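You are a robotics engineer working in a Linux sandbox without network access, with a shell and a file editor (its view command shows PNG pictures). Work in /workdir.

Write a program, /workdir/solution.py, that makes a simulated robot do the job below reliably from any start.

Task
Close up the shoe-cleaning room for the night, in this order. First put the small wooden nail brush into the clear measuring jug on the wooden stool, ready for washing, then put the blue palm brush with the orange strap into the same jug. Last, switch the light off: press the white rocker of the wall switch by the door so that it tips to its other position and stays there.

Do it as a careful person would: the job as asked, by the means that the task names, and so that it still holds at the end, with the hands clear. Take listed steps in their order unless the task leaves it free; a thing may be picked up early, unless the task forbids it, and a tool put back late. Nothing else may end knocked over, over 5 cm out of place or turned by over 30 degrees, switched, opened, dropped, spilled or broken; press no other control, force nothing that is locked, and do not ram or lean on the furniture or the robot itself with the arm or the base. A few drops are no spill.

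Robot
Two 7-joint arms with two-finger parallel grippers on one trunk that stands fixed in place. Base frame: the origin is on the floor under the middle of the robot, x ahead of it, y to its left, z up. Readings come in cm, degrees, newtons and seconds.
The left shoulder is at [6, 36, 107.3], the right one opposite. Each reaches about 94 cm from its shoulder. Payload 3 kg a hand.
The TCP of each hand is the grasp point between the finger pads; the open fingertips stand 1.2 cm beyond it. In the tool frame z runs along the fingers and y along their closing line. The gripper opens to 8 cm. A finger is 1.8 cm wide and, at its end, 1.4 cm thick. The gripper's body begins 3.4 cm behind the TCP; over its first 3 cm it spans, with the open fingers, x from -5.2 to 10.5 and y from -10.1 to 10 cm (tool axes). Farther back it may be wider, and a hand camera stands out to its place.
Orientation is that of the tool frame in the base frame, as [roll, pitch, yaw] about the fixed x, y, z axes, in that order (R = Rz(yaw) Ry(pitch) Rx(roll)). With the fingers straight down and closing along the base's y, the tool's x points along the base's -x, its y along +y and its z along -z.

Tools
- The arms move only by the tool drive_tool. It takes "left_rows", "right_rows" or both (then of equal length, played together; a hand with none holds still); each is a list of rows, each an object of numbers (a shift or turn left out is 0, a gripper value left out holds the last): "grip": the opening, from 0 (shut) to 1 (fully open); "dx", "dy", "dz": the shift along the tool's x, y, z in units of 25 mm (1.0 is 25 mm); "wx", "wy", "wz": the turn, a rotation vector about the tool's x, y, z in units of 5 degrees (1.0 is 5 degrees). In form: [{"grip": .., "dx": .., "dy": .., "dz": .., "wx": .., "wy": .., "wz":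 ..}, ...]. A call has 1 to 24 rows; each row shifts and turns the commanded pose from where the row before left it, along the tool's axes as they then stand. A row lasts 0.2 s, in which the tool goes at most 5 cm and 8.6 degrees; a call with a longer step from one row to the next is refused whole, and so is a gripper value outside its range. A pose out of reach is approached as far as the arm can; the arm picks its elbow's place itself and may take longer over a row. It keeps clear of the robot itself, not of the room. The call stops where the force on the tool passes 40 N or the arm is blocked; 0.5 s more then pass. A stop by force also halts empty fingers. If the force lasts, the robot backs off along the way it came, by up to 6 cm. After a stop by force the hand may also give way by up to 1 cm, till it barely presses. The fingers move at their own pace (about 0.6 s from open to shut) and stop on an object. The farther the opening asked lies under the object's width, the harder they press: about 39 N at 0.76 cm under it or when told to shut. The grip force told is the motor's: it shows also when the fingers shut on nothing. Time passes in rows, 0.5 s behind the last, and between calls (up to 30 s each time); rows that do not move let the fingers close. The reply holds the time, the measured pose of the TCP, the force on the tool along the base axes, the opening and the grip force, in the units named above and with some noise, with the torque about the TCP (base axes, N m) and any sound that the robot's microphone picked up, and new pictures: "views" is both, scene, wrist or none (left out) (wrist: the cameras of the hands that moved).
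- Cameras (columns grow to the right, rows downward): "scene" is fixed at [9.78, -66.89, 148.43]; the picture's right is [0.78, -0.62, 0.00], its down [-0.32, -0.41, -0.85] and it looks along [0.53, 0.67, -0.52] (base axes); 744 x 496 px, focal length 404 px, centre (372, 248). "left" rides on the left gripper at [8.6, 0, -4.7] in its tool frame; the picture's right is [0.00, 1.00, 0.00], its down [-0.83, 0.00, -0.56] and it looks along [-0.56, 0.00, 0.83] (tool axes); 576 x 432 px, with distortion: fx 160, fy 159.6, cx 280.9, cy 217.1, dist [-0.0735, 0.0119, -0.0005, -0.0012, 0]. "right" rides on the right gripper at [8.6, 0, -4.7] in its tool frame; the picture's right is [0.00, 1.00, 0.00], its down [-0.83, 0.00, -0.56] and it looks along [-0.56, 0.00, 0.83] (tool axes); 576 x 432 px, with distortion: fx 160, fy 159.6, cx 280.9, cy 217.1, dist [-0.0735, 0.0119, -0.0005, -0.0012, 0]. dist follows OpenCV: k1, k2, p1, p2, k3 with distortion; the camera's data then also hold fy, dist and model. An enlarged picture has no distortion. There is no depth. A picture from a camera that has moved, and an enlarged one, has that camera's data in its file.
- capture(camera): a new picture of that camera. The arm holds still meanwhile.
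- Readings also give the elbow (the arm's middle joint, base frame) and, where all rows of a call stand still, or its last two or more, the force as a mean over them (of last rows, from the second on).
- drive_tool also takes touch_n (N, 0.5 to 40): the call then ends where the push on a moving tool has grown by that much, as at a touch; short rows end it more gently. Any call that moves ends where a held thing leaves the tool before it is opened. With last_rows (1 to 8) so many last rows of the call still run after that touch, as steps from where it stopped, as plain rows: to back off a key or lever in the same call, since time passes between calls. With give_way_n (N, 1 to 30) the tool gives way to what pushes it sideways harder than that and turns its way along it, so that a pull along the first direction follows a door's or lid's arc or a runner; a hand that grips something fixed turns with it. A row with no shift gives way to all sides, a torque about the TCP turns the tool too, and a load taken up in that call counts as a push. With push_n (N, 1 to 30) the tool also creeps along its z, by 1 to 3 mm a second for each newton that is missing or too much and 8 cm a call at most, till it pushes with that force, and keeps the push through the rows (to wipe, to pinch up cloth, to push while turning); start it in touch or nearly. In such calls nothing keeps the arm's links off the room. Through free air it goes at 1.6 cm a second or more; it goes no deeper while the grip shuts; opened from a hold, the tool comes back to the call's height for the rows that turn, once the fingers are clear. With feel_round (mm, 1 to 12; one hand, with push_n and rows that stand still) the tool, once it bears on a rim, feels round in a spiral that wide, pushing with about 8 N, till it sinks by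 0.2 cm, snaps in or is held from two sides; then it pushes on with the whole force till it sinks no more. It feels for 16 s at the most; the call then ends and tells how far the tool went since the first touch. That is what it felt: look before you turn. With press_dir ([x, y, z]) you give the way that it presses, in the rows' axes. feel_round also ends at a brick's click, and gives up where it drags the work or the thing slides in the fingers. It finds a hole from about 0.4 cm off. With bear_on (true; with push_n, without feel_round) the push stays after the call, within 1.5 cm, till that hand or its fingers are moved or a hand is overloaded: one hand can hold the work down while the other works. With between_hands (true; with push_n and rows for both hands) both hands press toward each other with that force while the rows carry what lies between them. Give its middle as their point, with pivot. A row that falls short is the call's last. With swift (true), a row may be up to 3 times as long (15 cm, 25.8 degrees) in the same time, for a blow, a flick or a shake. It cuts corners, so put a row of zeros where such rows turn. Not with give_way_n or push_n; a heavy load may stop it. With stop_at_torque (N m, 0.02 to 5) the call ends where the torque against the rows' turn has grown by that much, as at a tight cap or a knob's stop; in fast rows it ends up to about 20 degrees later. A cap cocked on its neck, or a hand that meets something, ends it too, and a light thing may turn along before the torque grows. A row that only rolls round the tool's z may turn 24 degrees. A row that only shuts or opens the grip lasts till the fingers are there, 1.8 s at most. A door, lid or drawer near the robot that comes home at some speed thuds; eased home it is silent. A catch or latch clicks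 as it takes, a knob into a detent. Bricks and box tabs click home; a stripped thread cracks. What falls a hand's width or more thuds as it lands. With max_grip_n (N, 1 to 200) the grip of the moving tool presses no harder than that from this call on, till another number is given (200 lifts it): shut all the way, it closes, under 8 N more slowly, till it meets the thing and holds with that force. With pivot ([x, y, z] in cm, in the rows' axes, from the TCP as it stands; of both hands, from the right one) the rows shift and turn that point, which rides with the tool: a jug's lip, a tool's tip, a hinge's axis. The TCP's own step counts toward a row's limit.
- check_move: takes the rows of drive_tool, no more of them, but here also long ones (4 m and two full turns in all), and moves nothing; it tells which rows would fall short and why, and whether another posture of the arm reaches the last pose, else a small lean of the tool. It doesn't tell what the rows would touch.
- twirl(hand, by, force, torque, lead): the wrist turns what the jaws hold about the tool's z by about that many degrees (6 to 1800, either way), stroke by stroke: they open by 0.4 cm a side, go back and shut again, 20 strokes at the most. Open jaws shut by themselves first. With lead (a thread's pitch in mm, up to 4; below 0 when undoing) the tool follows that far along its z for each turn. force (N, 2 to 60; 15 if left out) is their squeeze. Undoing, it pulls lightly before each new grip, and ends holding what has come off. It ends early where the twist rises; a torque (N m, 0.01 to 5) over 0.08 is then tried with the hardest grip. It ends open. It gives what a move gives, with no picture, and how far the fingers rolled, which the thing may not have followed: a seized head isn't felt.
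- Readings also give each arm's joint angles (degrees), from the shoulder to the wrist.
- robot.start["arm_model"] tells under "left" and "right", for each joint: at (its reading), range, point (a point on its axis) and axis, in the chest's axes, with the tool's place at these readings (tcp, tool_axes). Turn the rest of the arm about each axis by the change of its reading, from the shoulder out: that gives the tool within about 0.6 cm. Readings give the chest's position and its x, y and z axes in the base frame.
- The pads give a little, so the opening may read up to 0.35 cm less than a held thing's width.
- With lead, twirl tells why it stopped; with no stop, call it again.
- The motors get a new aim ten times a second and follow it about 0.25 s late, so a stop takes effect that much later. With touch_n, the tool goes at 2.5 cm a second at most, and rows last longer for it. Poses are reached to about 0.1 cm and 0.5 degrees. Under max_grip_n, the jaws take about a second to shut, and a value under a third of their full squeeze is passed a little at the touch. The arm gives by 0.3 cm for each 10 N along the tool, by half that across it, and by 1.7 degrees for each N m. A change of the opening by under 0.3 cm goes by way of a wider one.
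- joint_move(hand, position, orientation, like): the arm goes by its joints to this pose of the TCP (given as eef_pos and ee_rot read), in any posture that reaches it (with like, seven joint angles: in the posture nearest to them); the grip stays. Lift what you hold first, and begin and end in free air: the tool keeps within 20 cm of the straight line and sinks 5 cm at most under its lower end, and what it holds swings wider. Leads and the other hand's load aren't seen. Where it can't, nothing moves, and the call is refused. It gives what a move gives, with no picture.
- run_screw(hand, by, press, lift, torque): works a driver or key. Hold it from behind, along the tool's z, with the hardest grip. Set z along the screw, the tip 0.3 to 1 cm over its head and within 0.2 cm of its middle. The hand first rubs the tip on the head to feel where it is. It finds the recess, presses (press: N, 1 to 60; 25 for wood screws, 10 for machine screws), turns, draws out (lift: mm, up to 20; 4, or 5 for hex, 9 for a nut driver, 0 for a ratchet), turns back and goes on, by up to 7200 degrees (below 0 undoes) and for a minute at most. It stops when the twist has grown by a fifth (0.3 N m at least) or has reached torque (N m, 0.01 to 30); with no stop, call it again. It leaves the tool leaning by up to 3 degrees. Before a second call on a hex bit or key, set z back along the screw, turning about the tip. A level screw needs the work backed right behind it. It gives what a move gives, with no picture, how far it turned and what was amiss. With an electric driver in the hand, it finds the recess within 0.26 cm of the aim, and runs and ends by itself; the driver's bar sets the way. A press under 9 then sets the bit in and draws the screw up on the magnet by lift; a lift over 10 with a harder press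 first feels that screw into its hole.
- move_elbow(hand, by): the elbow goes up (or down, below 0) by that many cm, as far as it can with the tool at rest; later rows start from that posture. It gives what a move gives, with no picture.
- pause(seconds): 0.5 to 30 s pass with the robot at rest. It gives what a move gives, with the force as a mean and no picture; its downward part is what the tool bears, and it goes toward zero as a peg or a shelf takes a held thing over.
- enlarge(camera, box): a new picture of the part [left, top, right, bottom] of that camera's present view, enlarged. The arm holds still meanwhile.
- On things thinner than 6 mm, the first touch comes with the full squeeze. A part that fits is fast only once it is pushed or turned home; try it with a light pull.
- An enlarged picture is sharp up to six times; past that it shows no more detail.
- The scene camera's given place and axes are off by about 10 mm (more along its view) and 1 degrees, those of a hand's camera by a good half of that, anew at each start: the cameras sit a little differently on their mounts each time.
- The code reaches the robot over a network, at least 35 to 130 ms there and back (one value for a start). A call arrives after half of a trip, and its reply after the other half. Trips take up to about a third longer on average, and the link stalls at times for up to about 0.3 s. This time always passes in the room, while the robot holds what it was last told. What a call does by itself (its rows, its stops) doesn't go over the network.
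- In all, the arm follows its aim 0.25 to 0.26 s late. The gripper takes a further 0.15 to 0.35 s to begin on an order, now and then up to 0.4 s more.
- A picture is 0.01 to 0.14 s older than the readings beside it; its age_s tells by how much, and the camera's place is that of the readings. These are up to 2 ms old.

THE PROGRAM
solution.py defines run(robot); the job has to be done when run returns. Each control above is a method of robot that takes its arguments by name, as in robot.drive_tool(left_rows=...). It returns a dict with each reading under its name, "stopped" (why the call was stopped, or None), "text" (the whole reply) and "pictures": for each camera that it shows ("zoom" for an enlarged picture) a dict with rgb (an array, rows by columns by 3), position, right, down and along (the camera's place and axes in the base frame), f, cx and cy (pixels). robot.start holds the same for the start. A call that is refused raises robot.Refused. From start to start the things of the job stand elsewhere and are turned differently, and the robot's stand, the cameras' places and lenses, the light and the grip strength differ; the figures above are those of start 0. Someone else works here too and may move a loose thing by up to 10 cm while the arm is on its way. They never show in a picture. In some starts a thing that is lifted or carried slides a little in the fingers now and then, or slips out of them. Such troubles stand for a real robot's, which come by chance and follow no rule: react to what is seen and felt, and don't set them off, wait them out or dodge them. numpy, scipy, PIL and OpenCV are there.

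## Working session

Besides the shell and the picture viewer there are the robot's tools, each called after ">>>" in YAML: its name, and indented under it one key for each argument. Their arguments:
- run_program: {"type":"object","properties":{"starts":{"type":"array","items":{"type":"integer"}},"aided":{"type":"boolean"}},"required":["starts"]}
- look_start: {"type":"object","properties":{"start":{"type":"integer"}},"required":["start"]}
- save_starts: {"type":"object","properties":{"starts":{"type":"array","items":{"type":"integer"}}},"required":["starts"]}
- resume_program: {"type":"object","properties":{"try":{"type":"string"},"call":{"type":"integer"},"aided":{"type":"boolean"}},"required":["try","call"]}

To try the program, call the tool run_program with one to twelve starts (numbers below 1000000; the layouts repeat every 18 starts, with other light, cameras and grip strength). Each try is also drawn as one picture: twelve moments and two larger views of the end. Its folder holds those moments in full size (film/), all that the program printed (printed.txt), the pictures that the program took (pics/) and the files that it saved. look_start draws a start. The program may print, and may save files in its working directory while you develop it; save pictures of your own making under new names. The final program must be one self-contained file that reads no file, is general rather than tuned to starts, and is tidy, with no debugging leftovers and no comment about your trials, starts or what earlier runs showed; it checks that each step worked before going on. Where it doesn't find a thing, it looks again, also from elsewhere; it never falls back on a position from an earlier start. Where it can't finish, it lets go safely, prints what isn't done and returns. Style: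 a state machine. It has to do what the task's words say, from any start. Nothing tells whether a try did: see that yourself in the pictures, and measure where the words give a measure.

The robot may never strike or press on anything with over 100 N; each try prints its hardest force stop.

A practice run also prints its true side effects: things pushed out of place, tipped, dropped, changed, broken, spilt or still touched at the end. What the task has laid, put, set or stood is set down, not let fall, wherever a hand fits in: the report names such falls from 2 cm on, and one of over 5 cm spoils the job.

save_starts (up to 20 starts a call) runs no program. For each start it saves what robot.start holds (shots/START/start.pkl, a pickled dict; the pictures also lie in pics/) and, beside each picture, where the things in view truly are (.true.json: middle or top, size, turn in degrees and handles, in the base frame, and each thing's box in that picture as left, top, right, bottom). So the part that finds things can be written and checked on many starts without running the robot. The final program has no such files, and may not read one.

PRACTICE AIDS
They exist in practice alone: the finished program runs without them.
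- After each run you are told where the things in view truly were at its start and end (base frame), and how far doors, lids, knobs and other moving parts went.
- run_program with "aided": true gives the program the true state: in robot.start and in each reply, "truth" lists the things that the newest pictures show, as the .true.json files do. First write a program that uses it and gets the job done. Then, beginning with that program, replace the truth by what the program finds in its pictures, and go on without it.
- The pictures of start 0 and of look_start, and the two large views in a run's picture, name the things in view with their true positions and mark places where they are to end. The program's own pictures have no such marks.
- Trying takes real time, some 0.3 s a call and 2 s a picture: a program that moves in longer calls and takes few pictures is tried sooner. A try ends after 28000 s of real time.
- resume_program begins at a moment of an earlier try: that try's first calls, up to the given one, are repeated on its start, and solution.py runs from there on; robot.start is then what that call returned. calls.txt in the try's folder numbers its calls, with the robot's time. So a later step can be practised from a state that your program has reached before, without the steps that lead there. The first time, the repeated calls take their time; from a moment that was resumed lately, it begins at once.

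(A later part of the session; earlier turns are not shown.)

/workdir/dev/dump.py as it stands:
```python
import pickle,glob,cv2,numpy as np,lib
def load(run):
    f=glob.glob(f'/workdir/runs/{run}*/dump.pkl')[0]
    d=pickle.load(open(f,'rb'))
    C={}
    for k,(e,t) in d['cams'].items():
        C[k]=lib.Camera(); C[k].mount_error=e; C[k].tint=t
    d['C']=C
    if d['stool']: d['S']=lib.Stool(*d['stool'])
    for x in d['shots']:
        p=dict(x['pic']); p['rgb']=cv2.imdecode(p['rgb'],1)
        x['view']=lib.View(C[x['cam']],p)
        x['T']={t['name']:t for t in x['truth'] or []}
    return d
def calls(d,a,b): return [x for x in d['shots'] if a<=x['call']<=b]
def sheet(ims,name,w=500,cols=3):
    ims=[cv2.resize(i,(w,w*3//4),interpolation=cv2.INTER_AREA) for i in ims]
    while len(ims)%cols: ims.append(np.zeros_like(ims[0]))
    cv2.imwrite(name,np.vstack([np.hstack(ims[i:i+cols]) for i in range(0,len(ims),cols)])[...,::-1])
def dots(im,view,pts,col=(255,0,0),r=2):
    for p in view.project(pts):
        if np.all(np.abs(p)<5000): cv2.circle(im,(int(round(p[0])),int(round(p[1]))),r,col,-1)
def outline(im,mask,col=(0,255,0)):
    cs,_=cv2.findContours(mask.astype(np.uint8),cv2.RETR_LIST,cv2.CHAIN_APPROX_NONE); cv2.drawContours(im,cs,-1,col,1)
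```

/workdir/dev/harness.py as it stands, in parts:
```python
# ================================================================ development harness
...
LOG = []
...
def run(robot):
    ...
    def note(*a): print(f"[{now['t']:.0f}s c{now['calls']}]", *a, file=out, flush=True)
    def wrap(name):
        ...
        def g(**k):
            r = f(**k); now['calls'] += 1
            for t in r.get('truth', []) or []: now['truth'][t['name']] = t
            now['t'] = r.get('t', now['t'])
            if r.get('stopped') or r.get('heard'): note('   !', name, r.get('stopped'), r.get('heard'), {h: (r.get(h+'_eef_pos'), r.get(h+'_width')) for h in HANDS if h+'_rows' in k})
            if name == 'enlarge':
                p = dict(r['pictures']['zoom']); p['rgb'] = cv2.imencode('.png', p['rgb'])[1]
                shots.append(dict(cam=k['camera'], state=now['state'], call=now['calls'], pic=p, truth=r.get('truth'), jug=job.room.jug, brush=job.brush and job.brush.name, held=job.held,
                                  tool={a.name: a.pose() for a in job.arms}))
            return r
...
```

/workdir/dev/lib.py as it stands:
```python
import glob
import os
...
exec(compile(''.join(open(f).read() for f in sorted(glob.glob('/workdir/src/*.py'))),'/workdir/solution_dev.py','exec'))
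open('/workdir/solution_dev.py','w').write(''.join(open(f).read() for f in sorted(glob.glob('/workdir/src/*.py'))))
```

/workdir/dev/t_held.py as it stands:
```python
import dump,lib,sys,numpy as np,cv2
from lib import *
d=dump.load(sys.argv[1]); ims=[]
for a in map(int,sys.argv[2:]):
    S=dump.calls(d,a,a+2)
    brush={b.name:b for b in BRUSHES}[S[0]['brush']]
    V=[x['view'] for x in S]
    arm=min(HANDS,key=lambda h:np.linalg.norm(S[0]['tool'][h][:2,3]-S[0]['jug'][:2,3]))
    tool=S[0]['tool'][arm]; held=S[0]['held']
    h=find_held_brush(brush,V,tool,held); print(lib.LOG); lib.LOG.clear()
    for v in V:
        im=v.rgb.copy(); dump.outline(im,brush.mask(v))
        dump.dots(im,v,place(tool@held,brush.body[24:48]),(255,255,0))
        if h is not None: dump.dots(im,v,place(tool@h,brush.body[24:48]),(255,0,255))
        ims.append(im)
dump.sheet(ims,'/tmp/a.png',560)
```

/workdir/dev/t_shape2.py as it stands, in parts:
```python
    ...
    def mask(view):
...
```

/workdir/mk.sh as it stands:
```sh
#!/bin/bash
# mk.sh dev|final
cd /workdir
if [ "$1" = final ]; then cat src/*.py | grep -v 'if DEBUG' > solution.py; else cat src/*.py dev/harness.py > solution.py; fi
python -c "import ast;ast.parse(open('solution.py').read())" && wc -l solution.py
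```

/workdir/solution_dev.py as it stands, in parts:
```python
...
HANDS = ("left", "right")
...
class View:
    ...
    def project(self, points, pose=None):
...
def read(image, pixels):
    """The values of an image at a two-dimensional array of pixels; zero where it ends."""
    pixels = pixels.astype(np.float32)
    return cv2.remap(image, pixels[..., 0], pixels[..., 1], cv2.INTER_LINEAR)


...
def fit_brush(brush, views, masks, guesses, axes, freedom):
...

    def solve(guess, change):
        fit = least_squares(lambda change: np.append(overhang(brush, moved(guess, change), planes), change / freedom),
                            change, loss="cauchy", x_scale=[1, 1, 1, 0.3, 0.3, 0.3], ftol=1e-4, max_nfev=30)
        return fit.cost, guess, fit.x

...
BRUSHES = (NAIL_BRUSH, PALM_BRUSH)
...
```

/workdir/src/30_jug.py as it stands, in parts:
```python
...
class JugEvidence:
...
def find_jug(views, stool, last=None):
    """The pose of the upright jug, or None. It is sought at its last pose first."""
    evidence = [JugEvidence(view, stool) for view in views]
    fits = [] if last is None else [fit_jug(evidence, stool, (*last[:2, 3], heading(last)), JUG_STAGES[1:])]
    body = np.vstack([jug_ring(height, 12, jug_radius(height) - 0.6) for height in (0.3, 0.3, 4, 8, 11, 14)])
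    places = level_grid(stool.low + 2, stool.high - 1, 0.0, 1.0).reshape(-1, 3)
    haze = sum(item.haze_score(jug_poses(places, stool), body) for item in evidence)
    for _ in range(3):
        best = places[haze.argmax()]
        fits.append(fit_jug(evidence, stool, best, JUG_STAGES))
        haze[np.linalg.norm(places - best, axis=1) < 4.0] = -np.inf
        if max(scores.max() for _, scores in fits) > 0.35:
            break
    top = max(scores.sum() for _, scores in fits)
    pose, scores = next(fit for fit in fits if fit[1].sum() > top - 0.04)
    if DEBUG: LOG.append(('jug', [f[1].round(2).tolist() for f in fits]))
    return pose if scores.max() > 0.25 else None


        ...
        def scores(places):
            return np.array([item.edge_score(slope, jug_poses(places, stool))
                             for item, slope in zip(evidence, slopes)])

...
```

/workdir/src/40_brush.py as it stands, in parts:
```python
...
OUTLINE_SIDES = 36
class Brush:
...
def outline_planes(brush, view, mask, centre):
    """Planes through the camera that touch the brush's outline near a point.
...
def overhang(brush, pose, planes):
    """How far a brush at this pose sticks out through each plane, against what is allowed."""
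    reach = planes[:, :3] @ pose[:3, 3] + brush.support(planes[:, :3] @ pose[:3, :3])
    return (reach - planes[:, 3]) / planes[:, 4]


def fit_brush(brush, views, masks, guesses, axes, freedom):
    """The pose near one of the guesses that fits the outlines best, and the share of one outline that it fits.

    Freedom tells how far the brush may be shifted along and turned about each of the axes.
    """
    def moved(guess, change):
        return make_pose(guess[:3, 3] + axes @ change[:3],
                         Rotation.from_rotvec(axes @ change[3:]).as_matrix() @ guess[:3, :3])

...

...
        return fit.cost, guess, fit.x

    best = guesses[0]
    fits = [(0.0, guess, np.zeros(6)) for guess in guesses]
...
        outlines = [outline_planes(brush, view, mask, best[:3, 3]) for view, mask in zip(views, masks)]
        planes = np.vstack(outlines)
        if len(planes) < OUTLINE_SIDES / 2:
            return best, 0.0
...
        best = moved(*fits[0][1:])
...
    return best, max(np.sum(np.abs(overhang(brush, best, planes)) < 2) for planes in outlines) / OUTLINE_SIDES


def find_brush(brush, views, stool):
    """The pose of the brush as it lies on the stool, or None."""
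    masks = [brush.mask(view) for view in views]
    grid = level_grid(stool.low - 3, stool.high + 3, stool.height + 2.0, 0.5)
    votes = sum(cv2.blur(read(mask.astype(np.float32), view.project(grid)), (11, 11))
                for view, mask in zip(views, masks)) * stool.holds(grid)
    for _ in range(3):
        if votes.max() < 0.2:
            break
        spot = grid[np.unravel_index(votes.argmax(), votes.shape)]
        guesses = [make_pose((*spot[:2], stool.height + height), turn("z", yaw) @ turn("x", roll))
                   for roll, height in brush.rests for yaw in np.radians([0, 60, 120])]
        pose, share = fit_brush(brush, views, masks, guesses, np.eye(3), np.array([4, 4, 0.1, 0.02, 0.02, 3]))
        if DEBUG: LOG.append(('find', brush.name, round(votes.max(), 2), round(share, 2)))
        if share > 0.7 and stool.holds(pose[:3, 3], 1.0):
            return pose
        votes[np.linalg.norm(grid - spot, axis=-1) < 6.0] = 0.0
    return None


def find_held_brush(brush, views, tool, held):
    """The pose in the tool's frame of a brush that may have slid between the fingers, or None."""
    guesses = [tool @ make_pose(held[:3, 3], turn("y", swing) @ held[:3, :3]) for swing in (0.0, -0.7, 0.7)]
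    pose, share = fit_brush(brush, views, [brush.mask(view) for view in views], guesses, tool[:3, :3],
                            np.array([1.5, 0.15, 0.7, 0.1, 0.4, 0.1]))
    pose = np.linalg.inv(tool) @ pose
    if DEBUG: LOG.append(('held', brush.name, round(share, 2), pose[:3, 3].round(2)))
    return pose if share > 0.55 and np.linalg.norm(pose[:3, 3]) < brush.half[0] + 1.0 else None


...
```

```bash
cd /workdir; python - <<'EOF'
import re
p='src/40_brush.py'; s=open(p).read()
a=s.index('    def solve(guess, change):'); b=s.index('def find_brush(')
s=s[:a]+'''    def solve(guess, change, patience):
        def residuals(change):
            misses = overhang(brush, moved(guess, change), planes)
            limit = patience * np.where(misses > 0, 1.2, 3.0)  # what sticks out may merely be hidden
            return np.append(misses / np.hypot(1, misses / limit), change / freedom)

        fit = least_squares(residuals, change, x_scale=[1, 1, 1, 0.3, 0.3, 0.3], ftol=1e-4, max_nfev=30)
        return fit.cost, guess, fit.x

    best = guesses[0]
    fits = [(0.0, guess, np.zeros(6)) for guess in guesses]
    for patience in (3.0, 1.0):
        outlines = [outline_planes(brush, view, mask, best[:3, 3]) for view, mask in zip(views, masks)]
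        planes = np.vstack(outlines)
        if len(planes) < OUTLINE_SIDES / 2:
            return best, 0.0
        fits = sorted((solve(guess, change, patience) for _, guess, change in fits), key=lambda fit: fit[0])
        best = moved(*fits[0][1:])
        if DEBUG: LOG.append(('fit', [(round(f[0], 1), f[2].round(2).tolist()) for f in fits])) if VERBOSE else 0
        fits = fits[:4] + [(0.0, guesses[0], np.zeros(6))]
    return best, max(np.sum(np.abs(overhang(brush, best, planes)) < 2) for planes in outlines) / OUTLINE_SIDES


'''+s[b:]
open(p,'w').write(s)
EOF
sed -i 's/^DEBUG=True; LOG=\[\]/import os\nDEBUG=True; LOG=[]; VERBOSE=bool(os.environ.get("V"))/' dev/lib.py; sed -i 's/^DEBUG = True/DEBUG = True; VERBOSE = False/' dev/harness.py
cd dev; V=1 python t_held.py 010 138 91 146 | sed 's/np.float[0-9]*//g'; cat t_brush.py
```

```text
[('fit', [((201.0), [0.27, -0.29, 0.82, -0.02, 0.31, 0.11]), ((201.2), [0.27, -0.29, 0.82, 0.02, -0.39, 0.11]), ((203.9), [0.27, -0.28, 0.82, -0.06, 1.0, 0.1])]), ('fit', [((38.2), [0.01, -0.18, 0.89, 0.0, 0.26, 0.05]), ((38.3), [-0.14, 0.05, -0.09, -0.07, -0.06, -0.04]), ((38.6), [0.01, -0.18, 0.89, 0.02, -0.44, 0.04]), ((40.9), [0.0, -0.17, 0.89, -0.01, 0.96, 0.05])]), ('held', 'palm brush', (0.97), array([ 0.01, -0.18,  0.79]))]
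[('fit', [((171.9), [0.18, 0.02, 0.17, 0.03, 0.01, -0.01]), ((173.5), [0.18, 0.02, 0.17, 0.03, 0.71, -0.0]), ((312.8), [2.03, -0.15, -0.53, -0.17, -0.32, -0.11])]), ('fit', [((26.8), [0.17, -0.0, 0.17, 0.0, 0.01, -0.0]), ((26.8), [0.17, 0.0, 0.17, 0.01, 0.01, -0.01]), ((28.3), [0.17, 0.0, 0.17, 0.01, 0.7, -0.0]), ((64.6), [2.47, -0.43, -0.87, -0.25, -0.35, -0.07])]), ('held', 'nail brush', (1.0), array([ 0.17, -0.  ,  0.07]))]
[('fit', [((211.9), [0.16, -0.02, -0.08, -0.07, -0.09, 0.05]), ((213.8), [0.16, -0.03, -0.08, -0.04, -0.79, 0.07]), ((220.9), [-0.21, 0.25, -0.86, -0.27, 0.17, -0.09])]), ('fit', [((44.5), [-0.48, 0.29, -0.79, -0.24, 0.13, -0.12]), ((46.8), [0.15, -0.07, -0.03, -0.05, -0.08, 0.07]), ((46.8), [0.15, -0.07, -0.03, -0.05, -0.08, 0.07]), ((48.7), [0.15, -0.07, -0.02, -0.02, -0.78, 0.08])]), ('held', 'palm brush', (0.94), array([ 0.03, -0.31,  0.92]))]
import sys,time; sys.path.insert(0,'dev')
from lib import *; from data import *
np.set_printoptions(precision=2,suppress=True,linewidth=220)
E={}
for s in range(18,36):
    d=calibrated(s)
    for b,n,h in ((NAIL_BRUSH,'nail brush','right'),(PALM_BRUSH,'blue palm brush','left')):
        t=d['T'][n]; line=f'{s} {b.name[:4]}'
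        for tag,vs in (('all0',views(d,'stool0')),('scene',views(d,'stool0',cam='scene')),('one',views(d,'stool0',cam='left')),('close',views(d,'brush',cam=h)),('mix',views(d,'brush',cam=h)+views(d,'stool0',cam='scene'))):
            LOG.clear(); t0=time.time(); P=find_brush(b,vs,d['stool']); t0=time.time()-t0
            if P is None: line+=f' | {tag} NONE {LOG}'; continue
            e=P[:3,3]-[*t['centre'][:2],50+b.rests[0][1]]; a=(np.degrees(np.arctan2(P[1,0],P[0,0]))-t['yaw']+90)%180-90
            E.setdefault((b.name,tag),[]).append([*e,a,P[2,2],LOG[-1][-1],t0])
            if np.abs(e).max()>.4 or abs(a)>4 or P[2,2]<.95: line+=f' | {tag} {e} {a:.1f} {P[2,2]:.2f} {LOG[-1][2:]}'
        if '|' in line: print(line)
for k,v in E.items(): v=np.array(v); print(k,len(v),'mean',v.mean(0),'max',np.abs(v).max(0),'min',v[:,4:6].min(0))
```

```bash
cd /workdir/dev; cat > t_held2.py <<'EOF'
import dump,lib,sys,numpy as np,cv2
from lib import *
np.set_printoptions(precision=1,suppress=True,linewidth=220)
d=dump.load(sys.argv[1]); ims=[]
held0=None
for a in map(int,sys.argv[2:]):
    S=dump.calls(d,a,a+2)
    brush={b.name:b for b in BRUSHES}[S[0]['brush']]
    V=[x['view'] for x in S]
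    arm=min(HANDS,key=lambda h:np.linalg.norm(S[0]['tool'][h][:2,3]-S[0]['jug'][:2,3]))
    tool=S[0]['tool'][arm]; held=S[0]['held']
    for x,v in zip(S,V):
        P=tool@held
        pl=outline_planes(brush,v,brush.mask(v),P[:3,3]); print(x['cam'],overhang(brush,P,pl))
    c=v.project(P[:3,3]).astype(int); r=130
    im=v.rgb[max(c[1]-r,0):c[1]+r,c[0]-r*4//3:c[0]+r*4//3]
    ims.append((255*(im/255.)**0.5).astype(np.uint8))
    print(v.rgb.shape,c,[tuple(int(k) for k in v.rgb[c[1]+k,c[0]]) for k in range(-50,70,8)])
dump.sheet(ims,'/tmp/a.png',700,2)
EOF
python t_held2.py 010 138 91
```

```text
scene [ 0.1  0.   0.  -0.1 -0.1 -0.1 -0.   0.   0.1  0.2  0.2  0.3  0.6  1.9  3.6  5.4  7.2  8.9 10.5 11.9 13.1 13.9 14.3 12.5 10.6  8.8  7.1  5.3  3.5  1.9  0.7  0.5  0.3  0.2  0.1  0.1]
left [ 0.3  0.  -0.1 -0.1 -0.1  0.   0.4  1.3  4.   9.6 15.8 20.8 22.7 24.2 25.  25.3 25.1 24.  22.4 20.1 17.6 14.8 11.6  8.2  4.7  1.6  0.2  0.4 -0.1 -0.  -0.   0.1  0.2  0.3  0.3  0.2]
right [ 2.3  2.6  3.3  5.9  9.4 13.  16.6 16.3 16.  14.6 15.2 15.7 15.  12.5  8.9  5.3  2.2  1.   0.9  0.7  0.3  0.2 -0.1 -0.3 -0.4 -0.3  0.2  0.8  0.8  0.8  0.8  1.1  1.3  1.3  1.5  1.8]
(435, 576, 3) [287 300] [(6, 9, 18), (5, 11, 22), (7, 13, 25), (7, 13, 22), (6, 10, 21), (7, 12, 21), (12, 16, 23), (12, 15, 22), (12, 13, 17), (35, 19, 4), (41, 38, 36), (69, 78, 73), (37, 52, 39), (39, 53, 41), (39, 55, 42)]
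scene [ 5.3  4.5  3.7  1.8 -0.  -0.7 -0.8 -1.  -1.1 -1.1 -1.2 -1.1 -1.  -0.9 -0.7 -0.6 -0.4 -0.3 -0.1 -0.1 -0.1  0.1  0.6  1.4  2.5  3.7  4.9  6.1  7.3  8.2  8.3  8.2  7.9  7.4  6.8  6. ]
left [19.6 23.8 27.5 30.6 33.2 35.3 36.7 35.  32.  28.1 23.2 17.6 11.6  5.8  0.7 -0.4 -0.8 -0.8 -0.8 -0.8 -0.9 -0.9 -0.8 -0.6 -0.7 -0.7 -0.8 -0.6 -0.9 -0.9 -0.9 -0.8  0.2  4.5  9.6 14.7]
right [ 0.4  0.7  1.9  2.3  2.1  2.   2.   2.1  2.2  2.3  2.3  2.1  2.1  2.1  2.1  2.1  2.5  1.   0.4 -0.4 -0.9 -1.3 -1.6 -1.8 -2.1 -2.5 -2.5 -2.2 -2.5 -2.3 -1.9 -1.7 -1.4 -1.1 -0.7 -0.4]
(435, 576, 3) [287 302] [(58, 45, 28), (79, 61, 40), (87, 68, 46), (85, 67, 43), (85, 66, 45), (72, 56, 37), (59, 46, 30), (42, 33, 22), (38, 31, 21), (37, 29, 20), (59, 47, 33), (75, 60, 41), (88, 91, 84), (87, 91, 83), (88, 91, 84)]
```

View /tmp/a.png

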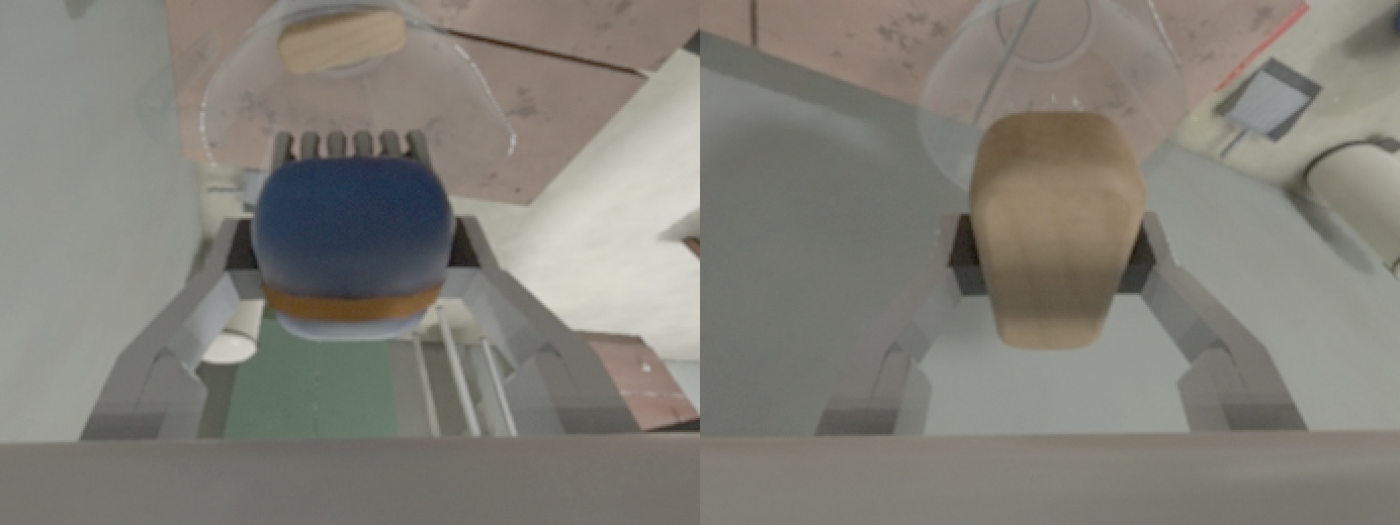

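```bash
cd /workdir; python - <<'EOF'
p='src/40_brush.py'; s=open(p).read()
s=s.replace("def fit_brush(brush, views, masks, guesses, axes, freedom):","def fit_brush(brush, views, masks, guesses, axes, freedom, unclear=np.zeros(3)):")
s=s.replace('''    Freedom tells how far the brush may be shifted along and turned about each of the axes.
''','''    Freedom tells how far the brush may be shifted along and turned about each of the axes.
    The outline is left out where it faces the unclear direction.
''')
s=s.replace('''        planes = np.vstack(outlines)
''','''        planes = np.vstack(outlines)
        planes = planes[planes[:, :3] @ unclear < 0.35]
''')
s=s.replace('''np.array([1.5, 0.15, 0.7, 0.1, 0.4, 0.1]))''','''np.array([0.7, 0.1, 0.4, 0.05, 0.25, 0.08]), -tool[:3, 2])''')
s=s.replace("share > 0.55 and np.linalg","share > 0.4 and np.linalg")
s=s.replace("if len(planes) < OUTLINE_SIDES / 2:","if len(planes) < OUTLINE_SIDES / 3:")
open(p,'w').write(s)
p='src/30_jug.py'; s=open(p).read()
s=s.replace("return pose if scores.max() > 0.25 else None","return pose if scores.max() > 0.25 or scores.sum() > 0.5 else None")
open(p,'w').write(s)
EOF
cd dev; V=1 python t_held.py 010 138 91 146 | sed 's/np.float[0-9]*//g'; python -c "
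import dump
d=dump.load('010')
for c in (93,140,167):
  for t in dump.calls(d,c,c)[0]['truth']: print(t)
"; cd ..; time python dev/t_brush.py
```

```text
[('fit', [((82.4), [-0.17, 0.02, -0.14, -0.03, -0.09, -0.04]), ((85.1), [-0.2, 0.03, -0.16, -0.02, 0.59, -0.06]), ((87.4), [-0.14, 0.01, -0.11, -0.04, -0.77, -0.02])]), ('fit', [((14.0), [-0.12, 0.01, -0.11, -0.02, -0.06, -0.04]), ((14.0), [-0.12, 0.01, -0.11, -0.02, -0.06, -0.04]), ((17.0), [-0.17, 0.03, -0.14, -0.01, 0.61, -0.05]), ((18.5), [-0.07, -0.01, -0.07, -0.03, -0.73, -0.02])]), ('held', 'palm brush', (0.56), array([-0.12,  0.01, -0.21]))]
[('fit', [((83.5), [0.28, 0.16, -0.71, -0.0, -0.28, -0.06]), ((83.6), [0.54, 0.04, -1.32, 0.03, 0.19, -0.0]), ((90.3), [0.22, 0.13, -0.48, -0.02, -0.9, -0.04])]), ('fit', [((12.9), [0.15, 0.03, -0.08, -0.0, -0.08, -0.01]), ((12.9), [0.15, 0.03, -0.09, -0.0, -0.08, -0.01]), ((15.4), [0.22, -0.02, -0.55, 0.0, 0.47, 0.0]), ((17.3), [0.15, 0.01, 0.16, -0.01, -0.7, -0.0])]), ('held', 'nail brush', (0.58), array([ 0.15,  0.03, -0.18]))]
[('fit', [((118.7), [0.16, -0.04, -0.43, -0.13, -0.27, 0.02]), ((119.0), [0.07, 0.04, -0.77, -0.13, 0.32, -0.09]), ((125.2), [0.18, -0.06, -0.34, -0.1, -0.93, 0.07])]), ('fit', [((26.5), [0.16, -0.09, -0.12, -0.11, -0.19, 0.05]), ((26.5), [0.16, -0.09, -0.12, -0.11, -0.19, 0.05]), ((28.3), [0.15, -0.07, -0.26, -0.12, 0.47, -0.02]), ((31.9), [0.17, -0.1, -0.06, -0.08, -0.86, 0.09])]), ('held', 'palm brush', (0.67), array([ 0.67, -0.69,  1.59]))]
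{'name': 'nail brush', 'centre': [55.7, 9.0, 69.3], 'size': [9.5, 3.6, 3.4], 'yaw': 27.0, 'tilt': 1, 'foot_top_z': [67.6, 71.0]}
{'name': 'measuring jug', 'centre': [57.1, 9.7, 57.2], 'size': [17.3, 12.0, 14.5], 'yaw': 11.0, 'tilt': 0, 'foot_top_z': [50.0, 64.5], 'handles': [[65.0, 11.2, 58.0]]}
{'name': 'blue palm brush', 'centre': [32.5, 12.5, 51.4], 'size': [8.2, 5.0, 2.9], 'yaw': -62.0, 'tilt': 0, 'foot_top_z': [50.0, 52.9]}
{'name': 'light switch rocker', 'centre': [88.6, -15.0, 119.3], 'handles': [[88.6, -15.0, 117.3]], 'moves': 'turns', 'axis': [0.0, -1.0, 0.0], 'pivot': [88.7, -15.0, 119.3], 'now': 7.0, 'shut_open': [-7.0, 7.0]}
{'name': 'brown wooden stool', 'centre': [47.9, -2.2, 25.0], 'size': [61.5, 44.0, 50.0], 'yaw': 90.0, 'tilt': 0, 'foot_top_z': [0.0, 50.0]}
{'name': 'nail brush', 'centre': [55.7, 9.3, 52.1], 'size': [9.5, 3.6, 3.4], 'yaw': 27.0, 'tilt': 0, 'foot_top_z': [50.4, 53.8]}
{'name': 'measuring jug', 'centre': [57.1, 9.7, 57.2], 'size': [17.3, 12.0, 14.5], 'yaw': 11.0, 'tilt': 0, 'foot_top_z': [50.0, 64.5], 'handles': [[65.0, 11.2, 58.0]]}
{'name': 'blue palm brush', 'centre': [55.7, 9.5, 68.8], 'size': [8.2, 5.0, 2.9], 'yaw': -77.0, 'tilt': 0, 'foot_top_z': [67.3, 70.3]}
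{'name': 'light switch rocker', 'centre': [88.6, -15.0, 119.3], 'handles': [[88.6, -15.0, 117.3]], 'moves': 'turns', 'axis': [0.0, -1.0, 0.0], 'pivot': [88.7, -15.0, 119.3], 'now': 7.0, 'shut_open': [-7.0, 7.0]}
{'name': 'brown wooden stool', 'centre': [47.9, -2.2, 25.0], 'size': [61.5, 44.0, 50.0], 'yaw': 90.0, 'tilt': 0, 'foot_top_z': [0.0, 50.0]}
{'name': 'nail brush', 'centre': [55.7, 9.3, 52.1], 'size': [9.5, 3.6, 3.4], 'yaw': 27.0, 'tilt': 0, 'foot_top_z': [50.4, 53.8]}
{'name': 'measuring jug', 'centre': [57.1, 9.7, 57.2], 'size': [17.3, 12.0, 14.5], 'yaw': 11.0, 'tilt': 0, 'foot_top_z': [50.0, 64.5], 'handles': [[65.0, 11.2, 58.0]]}
{'name': 'blue palm brush', 'centre': [55.3, 9.9, 55.2], 'size': [8.2, 5.0, 2.9], 'yaw': -78.0, 'tilt': 0, 'foot_top_z': [53.8, 56.7]}
{'name': 'light switch rocker', 'centre': [88.6, -15.0, 119.3], 'handles': [[88.6, -15.0, 117.3]], 'moves': 'turns', 'axis': [0.0, -1.0, 0.0], 'pivot': [88.7, -15.0, 119.3], 'now': 7.0, 'shut_open': [-7.0, 7.0]}
20 palm | scene [-0.08  0.5  -0.63] 0.0 -1.00 (np.float32(0.58), np.float64(1.0))
21 palm | scene [ 0.15  0.64 -0.57] 0.0 -1.00 (np.float32(0.61), np.float64(1.0))
23 palm | scene [-0.18  0.48 -0.6 ] -0.1 -1.00 (np.float32(0.6), np.float64(1.0))
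26 nail | scene [ 0.3   1.   -1.62] 0.6 -1.00 (np.float32(0.76), np.float64(1.0))
27 nail | scene [-0.2   0.63 -1.45] -0.2 -1.00 (np.float32(0.73), np.float64(1.0))
31 palm | one [ 0.18  0.12 -0.74] -0.7 -1.00 (np.float32(0.5), np.float64(1.0))
35 palm | scene [-0.01  0.44 -0.59] 1.8 -1.00 (np.float32(0.53), np.float64(0.83))
('nail brush', 'all0') 18 mean [-0.01  0.01  0.06  0.19  1.    1.    0.1 ] max [0.14 0.11 0.19 1.12 1.   1.   0.15] min [1. 1.]
('nail brush', 'scene') 18 mean [-0.01  0.11 -0.16  0.11  0.78  1.    0.06] max [0.3  1.   1.62 1.37 1.   1.   0.07] min [-1.  1.]
('nail brush', 'one') 18 mean [-0.02 -0.02  0.03  0.16  1.    1.    0.06] max [0.15 0.12 0.17 1.16 1.   1.   0.11] min [1. 1.]
('nail brush', 'close') 18 mean [-0.03  0.01  0.05  0.06  1.    1.    0.08] max [0.12 0.08 0.19 0.7  1.   1.   0.1 ] min [1. 1.]
('nail brush', 'mix') 18 mean [-0.03  0.01  0.05  0.05  1.    1.    0.09] max [0.12 0.07 0.19 0.7  1.   1.   0.14] min [1. 1.]
('palm brush', 'all0') 18 mean [-0.02  0.    0.04  0.04  1.    1.    0.07] max [0.11 0.12 0.17 0.96 1.   1.   0.11] min [1. 1.]
('palm brush', 'scene') 18 mean [-0.02  0.13 -0.13  0.09  0.56  0.99  0.05] max [0.18 0.64 0.63 1.83 1.   1.   0.07] min [-1.    0.83]
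('palm brush', 'one') 18 mean [-0.   -0.01 -0.01  0.13  0.89  1.    0.06] max [0.18 0.12 0.74 1.41 1.   1.   0.06] min [-1.  1.]
('palm brush', 'close') 18 mean [-0.03  0.02  0.02  0.01  1.    1.    0.07] max [0.12 0.16 0.19 0.47 1.   1.   0.09] min [1. 1.]
('palm brush', 'mix') 18 mean [-0.03  0.02  0.03  0.01  1.    1.    0.08] max [0.12 0.15 0.18 0.46 1.   1.   0.09] min [1. 1.]
real	0m14.191s
user	0m12.884s
sys	0m0.661s
```

```bash
cd /workdir; python - <<'EOF'
p='src/40_brush.py'; s=open(p).read()
s=s.replace("        return fit.cost, guess, fit.x\n","        return fit.cost + 2 * (1 - guess[:3, 2] @ guesses[0][:3, 2]), guess, fit.x\n")
s=s.replace('''    Freedom tells how far''','''    The first guess is the likeliest. Freedom tells how far''')
open(p,'w').write(s)
p='dev/harness.py'; s=open(p).read()
s=s.replace("""            if name == 'enlarge':
""","""            if name == 'drive_tool' and job.held is not None and NAMES[job.brush] in now['truth']:
                h = job.arm.name; t = now['truth'][NAMES[job.brush]]
                R = Rotation.from_euler('xyz', r[h+'_ee_rot'], degrees=True).as_matrix()
                note('       inhand', (np.array(t['centre']) - r[h+'_eef_pos']) @ R, 'tilt', t.get('tilt'), 'yaw', t.get('yaw'), 'rot', r[h+'_ee_rot'], 'w', r[h+'_width'], 'g', r[h+'_grip_force'])
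            if name == 'enlarge':
""")
open(p,'w').write(s)
EOF
python dev/t_brush.py | head -8; ./mk.sh dev
```

```text
('nail brush', 'all0') 18 mean [-0.01  0.01  0.06  0.19  1.    1.    0.09] max [0.14 0.11 0.19 1.12 1.   1.   0.11] min [1. 1.]
('nail brush', 'scene') 18 mean [-0.02  0.02  0.02  0.09  1.    1.    0.06] max [0.12 0.16 0.18 1.37 1.   1.   0.07] min [1. 1.]
('nail brush', 'one') 18 mean [-0.02 -0.02  0.03  0.16  1.    1.    0.06] max [0.15 0.12 0.17 1.16 1.   1.   0.08] min [1. 1.]
('nail brush', 'close') 18 mean [-0.03  0.01  0.05  0.06  1.    1.    0.08] max [0.12 0.08 0.19 0.7  1.   1.   0.11] min [1. 1.]
('nail brush', 'mix') 18 mean [-0.03  0.01  0.05  0.05  1.    1.    0.09] max [0.12 0.07 0.19 0.7  1.   1.   0.1 ] min [1. 1.]
('palm brush', 'all0') 18 mean [-0.02  0.    0.04  0.04  1.    1.    0.07] max [0.11 0.12 0.17 0.96 1.   1.   0.09] min [1. 1.]
('palm brush', 'scene') 18 mean [-0.03  0.02  0.02  0.    1.    0.99  0.05] max [0.12 0.12 0.17 1.16 1.   1.   0.07] min [1.   0.83]
('palm brush', 'one') 18 mean [-0.01 -0.01  0.03  0.13  1.    1.    0.05] max [0.11 0.12 0.17 1.41 1.   1.   0.06] min [1. 1.]
1366 solution.py
```

>>> run_program:
  starts: [0,7,12,11,14,17]
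  aided: true

```text
start 0: the program ran to its end; ended at 160 s after 146 calls; force stops 0; side effects: none; picture: runs/011_start0/film.png
truly, at the start (base frame, cm): nail brush middle [52.1, -20.2, 51.7], turned -80.0 degrees; measuring jug middle [66.4, -15.0, 57.2], turned -154.0 degrees; blue palm brush middle [71.6, 24.7, 51.4], turned -15.0 degrees; light switch rocker middle [83.6, -15.0, 119.3], turned to 7.0 degrees (shut -7.0, open 7.0)
truly, at the end (base frame, cm): nail brush middle [67.8, -14.5, 52.1], turned -83.0 degrees; measuring jug middle [66.4, -15.1, 57.2], turned -154.0 degrees; blue palm brush middle [68.3, -14.6, 55.2], turned -38.0 degrees; light switch rocker middle [83.6, -15.0, 119.3], turned to -6.9 degrees (shut -7.0, open 7.0)
truly, parts that move: light switch rocker turns from -7 (shut) to 7 (open) degrees: 7 at the start, -6.9 to 7 on the way, -6.9 at the end
Done: both brushes are in the jug and the light is off.

start 7: the program ran to its end; ended at 238 s after 247 calls; force stops 0; side effects: none; picture: runs/011_start7/film.png
truly, at the start (base frame, cm): nail brush middle [72.5, -19.9, 51.7], turned -147.0 degrees; measuring jug middle [74.2, 9.5, 57.2], turned 100.0 degrees; blue palm brush middle [77.5, 30.0, 51.4], turned 113.0 degrees; light switch rocker middle [83.6, -15.0, 119.3], turned to 7.0 degrees (shut -7.0, open 7.0)
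truly, at the end (base frame, cm): nail brush middle [74.4, 8.3, 52.1], turned -161.0 degrees; measuring jug middle [74.2, 9.6, 57.2], turned 100.0 degrees; blue palm brush middle [74.4, 7.7, 55.2], turned 132.0 degrees; light switch rocker middle [83.6, -15.0, 119.3], turned to -6.9 degrees (shut -7.0, open 7.0)
truly, parts that move: light switch rocker turns from -7 (shut) to 7 (open) degrees: 7 at the start, -6.9 to 7 on the way, -6.9 at the end
carry: the right hand did not get there: stopped in row 3 (right hand): the held thing left the tool; the commanded pose is now the measured one
carry: the right hand did not get there: stopped in row 8 (right hand): the held thing left the tool; the commanded pose is now the measured one
close_in: the palm brush is out of sight
Done: both brushes are in the jug and the light is off.

start 12: the program ran to its end; ended at 175 s after 174 calls; force stops 0; side effects: none; picture: runs/011_start12/film.png
truly, at the start (base frame, cm): nail brush middle [28.1, -11.1, 51.7], turned -90.0 degrees; measuring jug middle [45.2, 9.2, 57.2], turned -1.0 degrees; blue palm brush middle [26.9, 19.5, 51.4], turned -41.0 degrees; light switch rocker middle [73.6, -20.0, 119.3], turned to 7.0 degrees (shut -7.0, open 7.0)
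truly, at the end (base frame, cm): nail brush middle [44.0, 9.2, 52.1], turned -83.0 degrees; measuring jug middle [45.2, 9.1, 57.2], turned -1.0 degrees; blue palm brush middle [43.1, 9.2, 55.2], turned -58.0 degrees; light switch rocker middle [73.6, -20.0, 119.3], turned to -6.9 degrees (shut -7.0, open 7.0)
truly, parts that move: light switch rocker turns from -7 (shut) to 7 (open) degrees: 7 at the start, -6.9 to 7 on the way, -6.9 at the end
close_in: the right hand did not get there: stopped in row 8 (right hand): the arm was blocked (arm near the robot's body); the commanded pose is now the measured one
Done: both brushes are in the jug and the light is off.

start 11: the program ran to its end; ended at 145 s after 144 calls; force stops 0; side effects: none; picture: runs/011_start11/film.png
truly, at the start (base frame, cm): nail brush middle [45.6, -20.4, 51.7], turned -62.0 degrees; measuring jug middle [46.9, 2.7, 57.2], turned 118.0 degrees; blue palm brush middle [29.8, 12.1, 51.4], turned -115.0 degrees; light switch rocker middle [83.6, -10.0, 119.3], turned to 7.0 degrees (shut -7.0, open 7.0)
truly, at the end (base frame, cm): nail brush middle [47.6, 1.4, 52.1], turned -48.0 degrees; measuring jug middle [46.9, 2.7, 57.2], turned 118.0 degrees; blue palm brush middle [47.8, 1.6, 55.2], turned -134.0 degrees; light switch rocker middle [83.6, -10.0, 119.3], turned to -6.9 degrees (shut -7.0, open 7.0)
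truly, parts that move: light switch rocker turns from -7 (shut) to 7 (open) degrees: 7 at the start, -6.9 to 7 on the way, -6.9 at the end
Done: both brushes are in the jug and the light is off.

start 14: the program ran to its end; ended at 154 s after 155 calls; force stops 0; side effects: none; picture: runs/011_start14/film.png
truly, at the start (base frame, cm): nail brush middle [52.5, -21.7, 51.7], turned -89.0 degrees; measuring jug middle [56.9, 10.4, 57.2], turned -83.0 degrees; blue palm brush middle [45.0, 11.7, 51.4], turned -100.0 degrees; light switch rocker middle [73.6, -15.0, 119.3], turned to 7.0 degrees (shut -7.0, open 7.0)
truly, at the end (base frame, cm): nail brush middle [56.6, 11.8, 52.1], turned -62.0 degrees; measuring jug middle [56.9, 10.4, 57.2], turned -83.0 degrees; blue palm brush middle [56.1, 11.2, 55.2], turned -106.0 degrees; light switch rocker middle [73.6, -15.0, 119.3], turned to -6.9 degrees (shut -7.0, open 7.0)
truly, parts that move: light switch rocker turns from -7 (shut) to 7 (open) degrees: 7 at the start, -6.9 to 7 on the way, -6.9 at the end
take_aim: the jug has been moved, or the palm brush has slid
Done: both brushes are in the jug and the light is off.

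start 17: the program ran to its end; ended at 148 s after 146 calls; force stops 0; side effects: none; picture: runs/011_start17/film.png
truly, at the start (base frame, cm): nail brush middle [39.4, -22.3, 51.7], turned 86.0 degrees; measuring jug middle [52.1, -0.2, 57.2], turned 8.0 degrees; blue palm brush middle [44.2, 11.1, 51.4], turned -13.0 degrees; light switch rocker middle [78.6, -20.0, 119.3], turned to 7.0 degrees (shut -7.0, open 7.0)
truly, at the end (base frame, cm): nail brush middle [50.8, -0.4, 52.1], turned 98.0 degrees; measuring jug middle [52.2, -0.2, 57.2], turned 8.0 degrees; blue palm brush middle [50.0, 0.1, 55.2], turned -23.0 degrees; light switch rocker middle [78.6, -20.0, 119.3], turned to -6.9 degrees (shut -7.0, open 7.0)
truly, parts that move: light switch rocker turns from -7 (shut) to 7 (open) degrees: 7 at the start, -6.9 to 7 on the way, -6.9 at the end
Done: both brushes are in the jug and the light is off.
```

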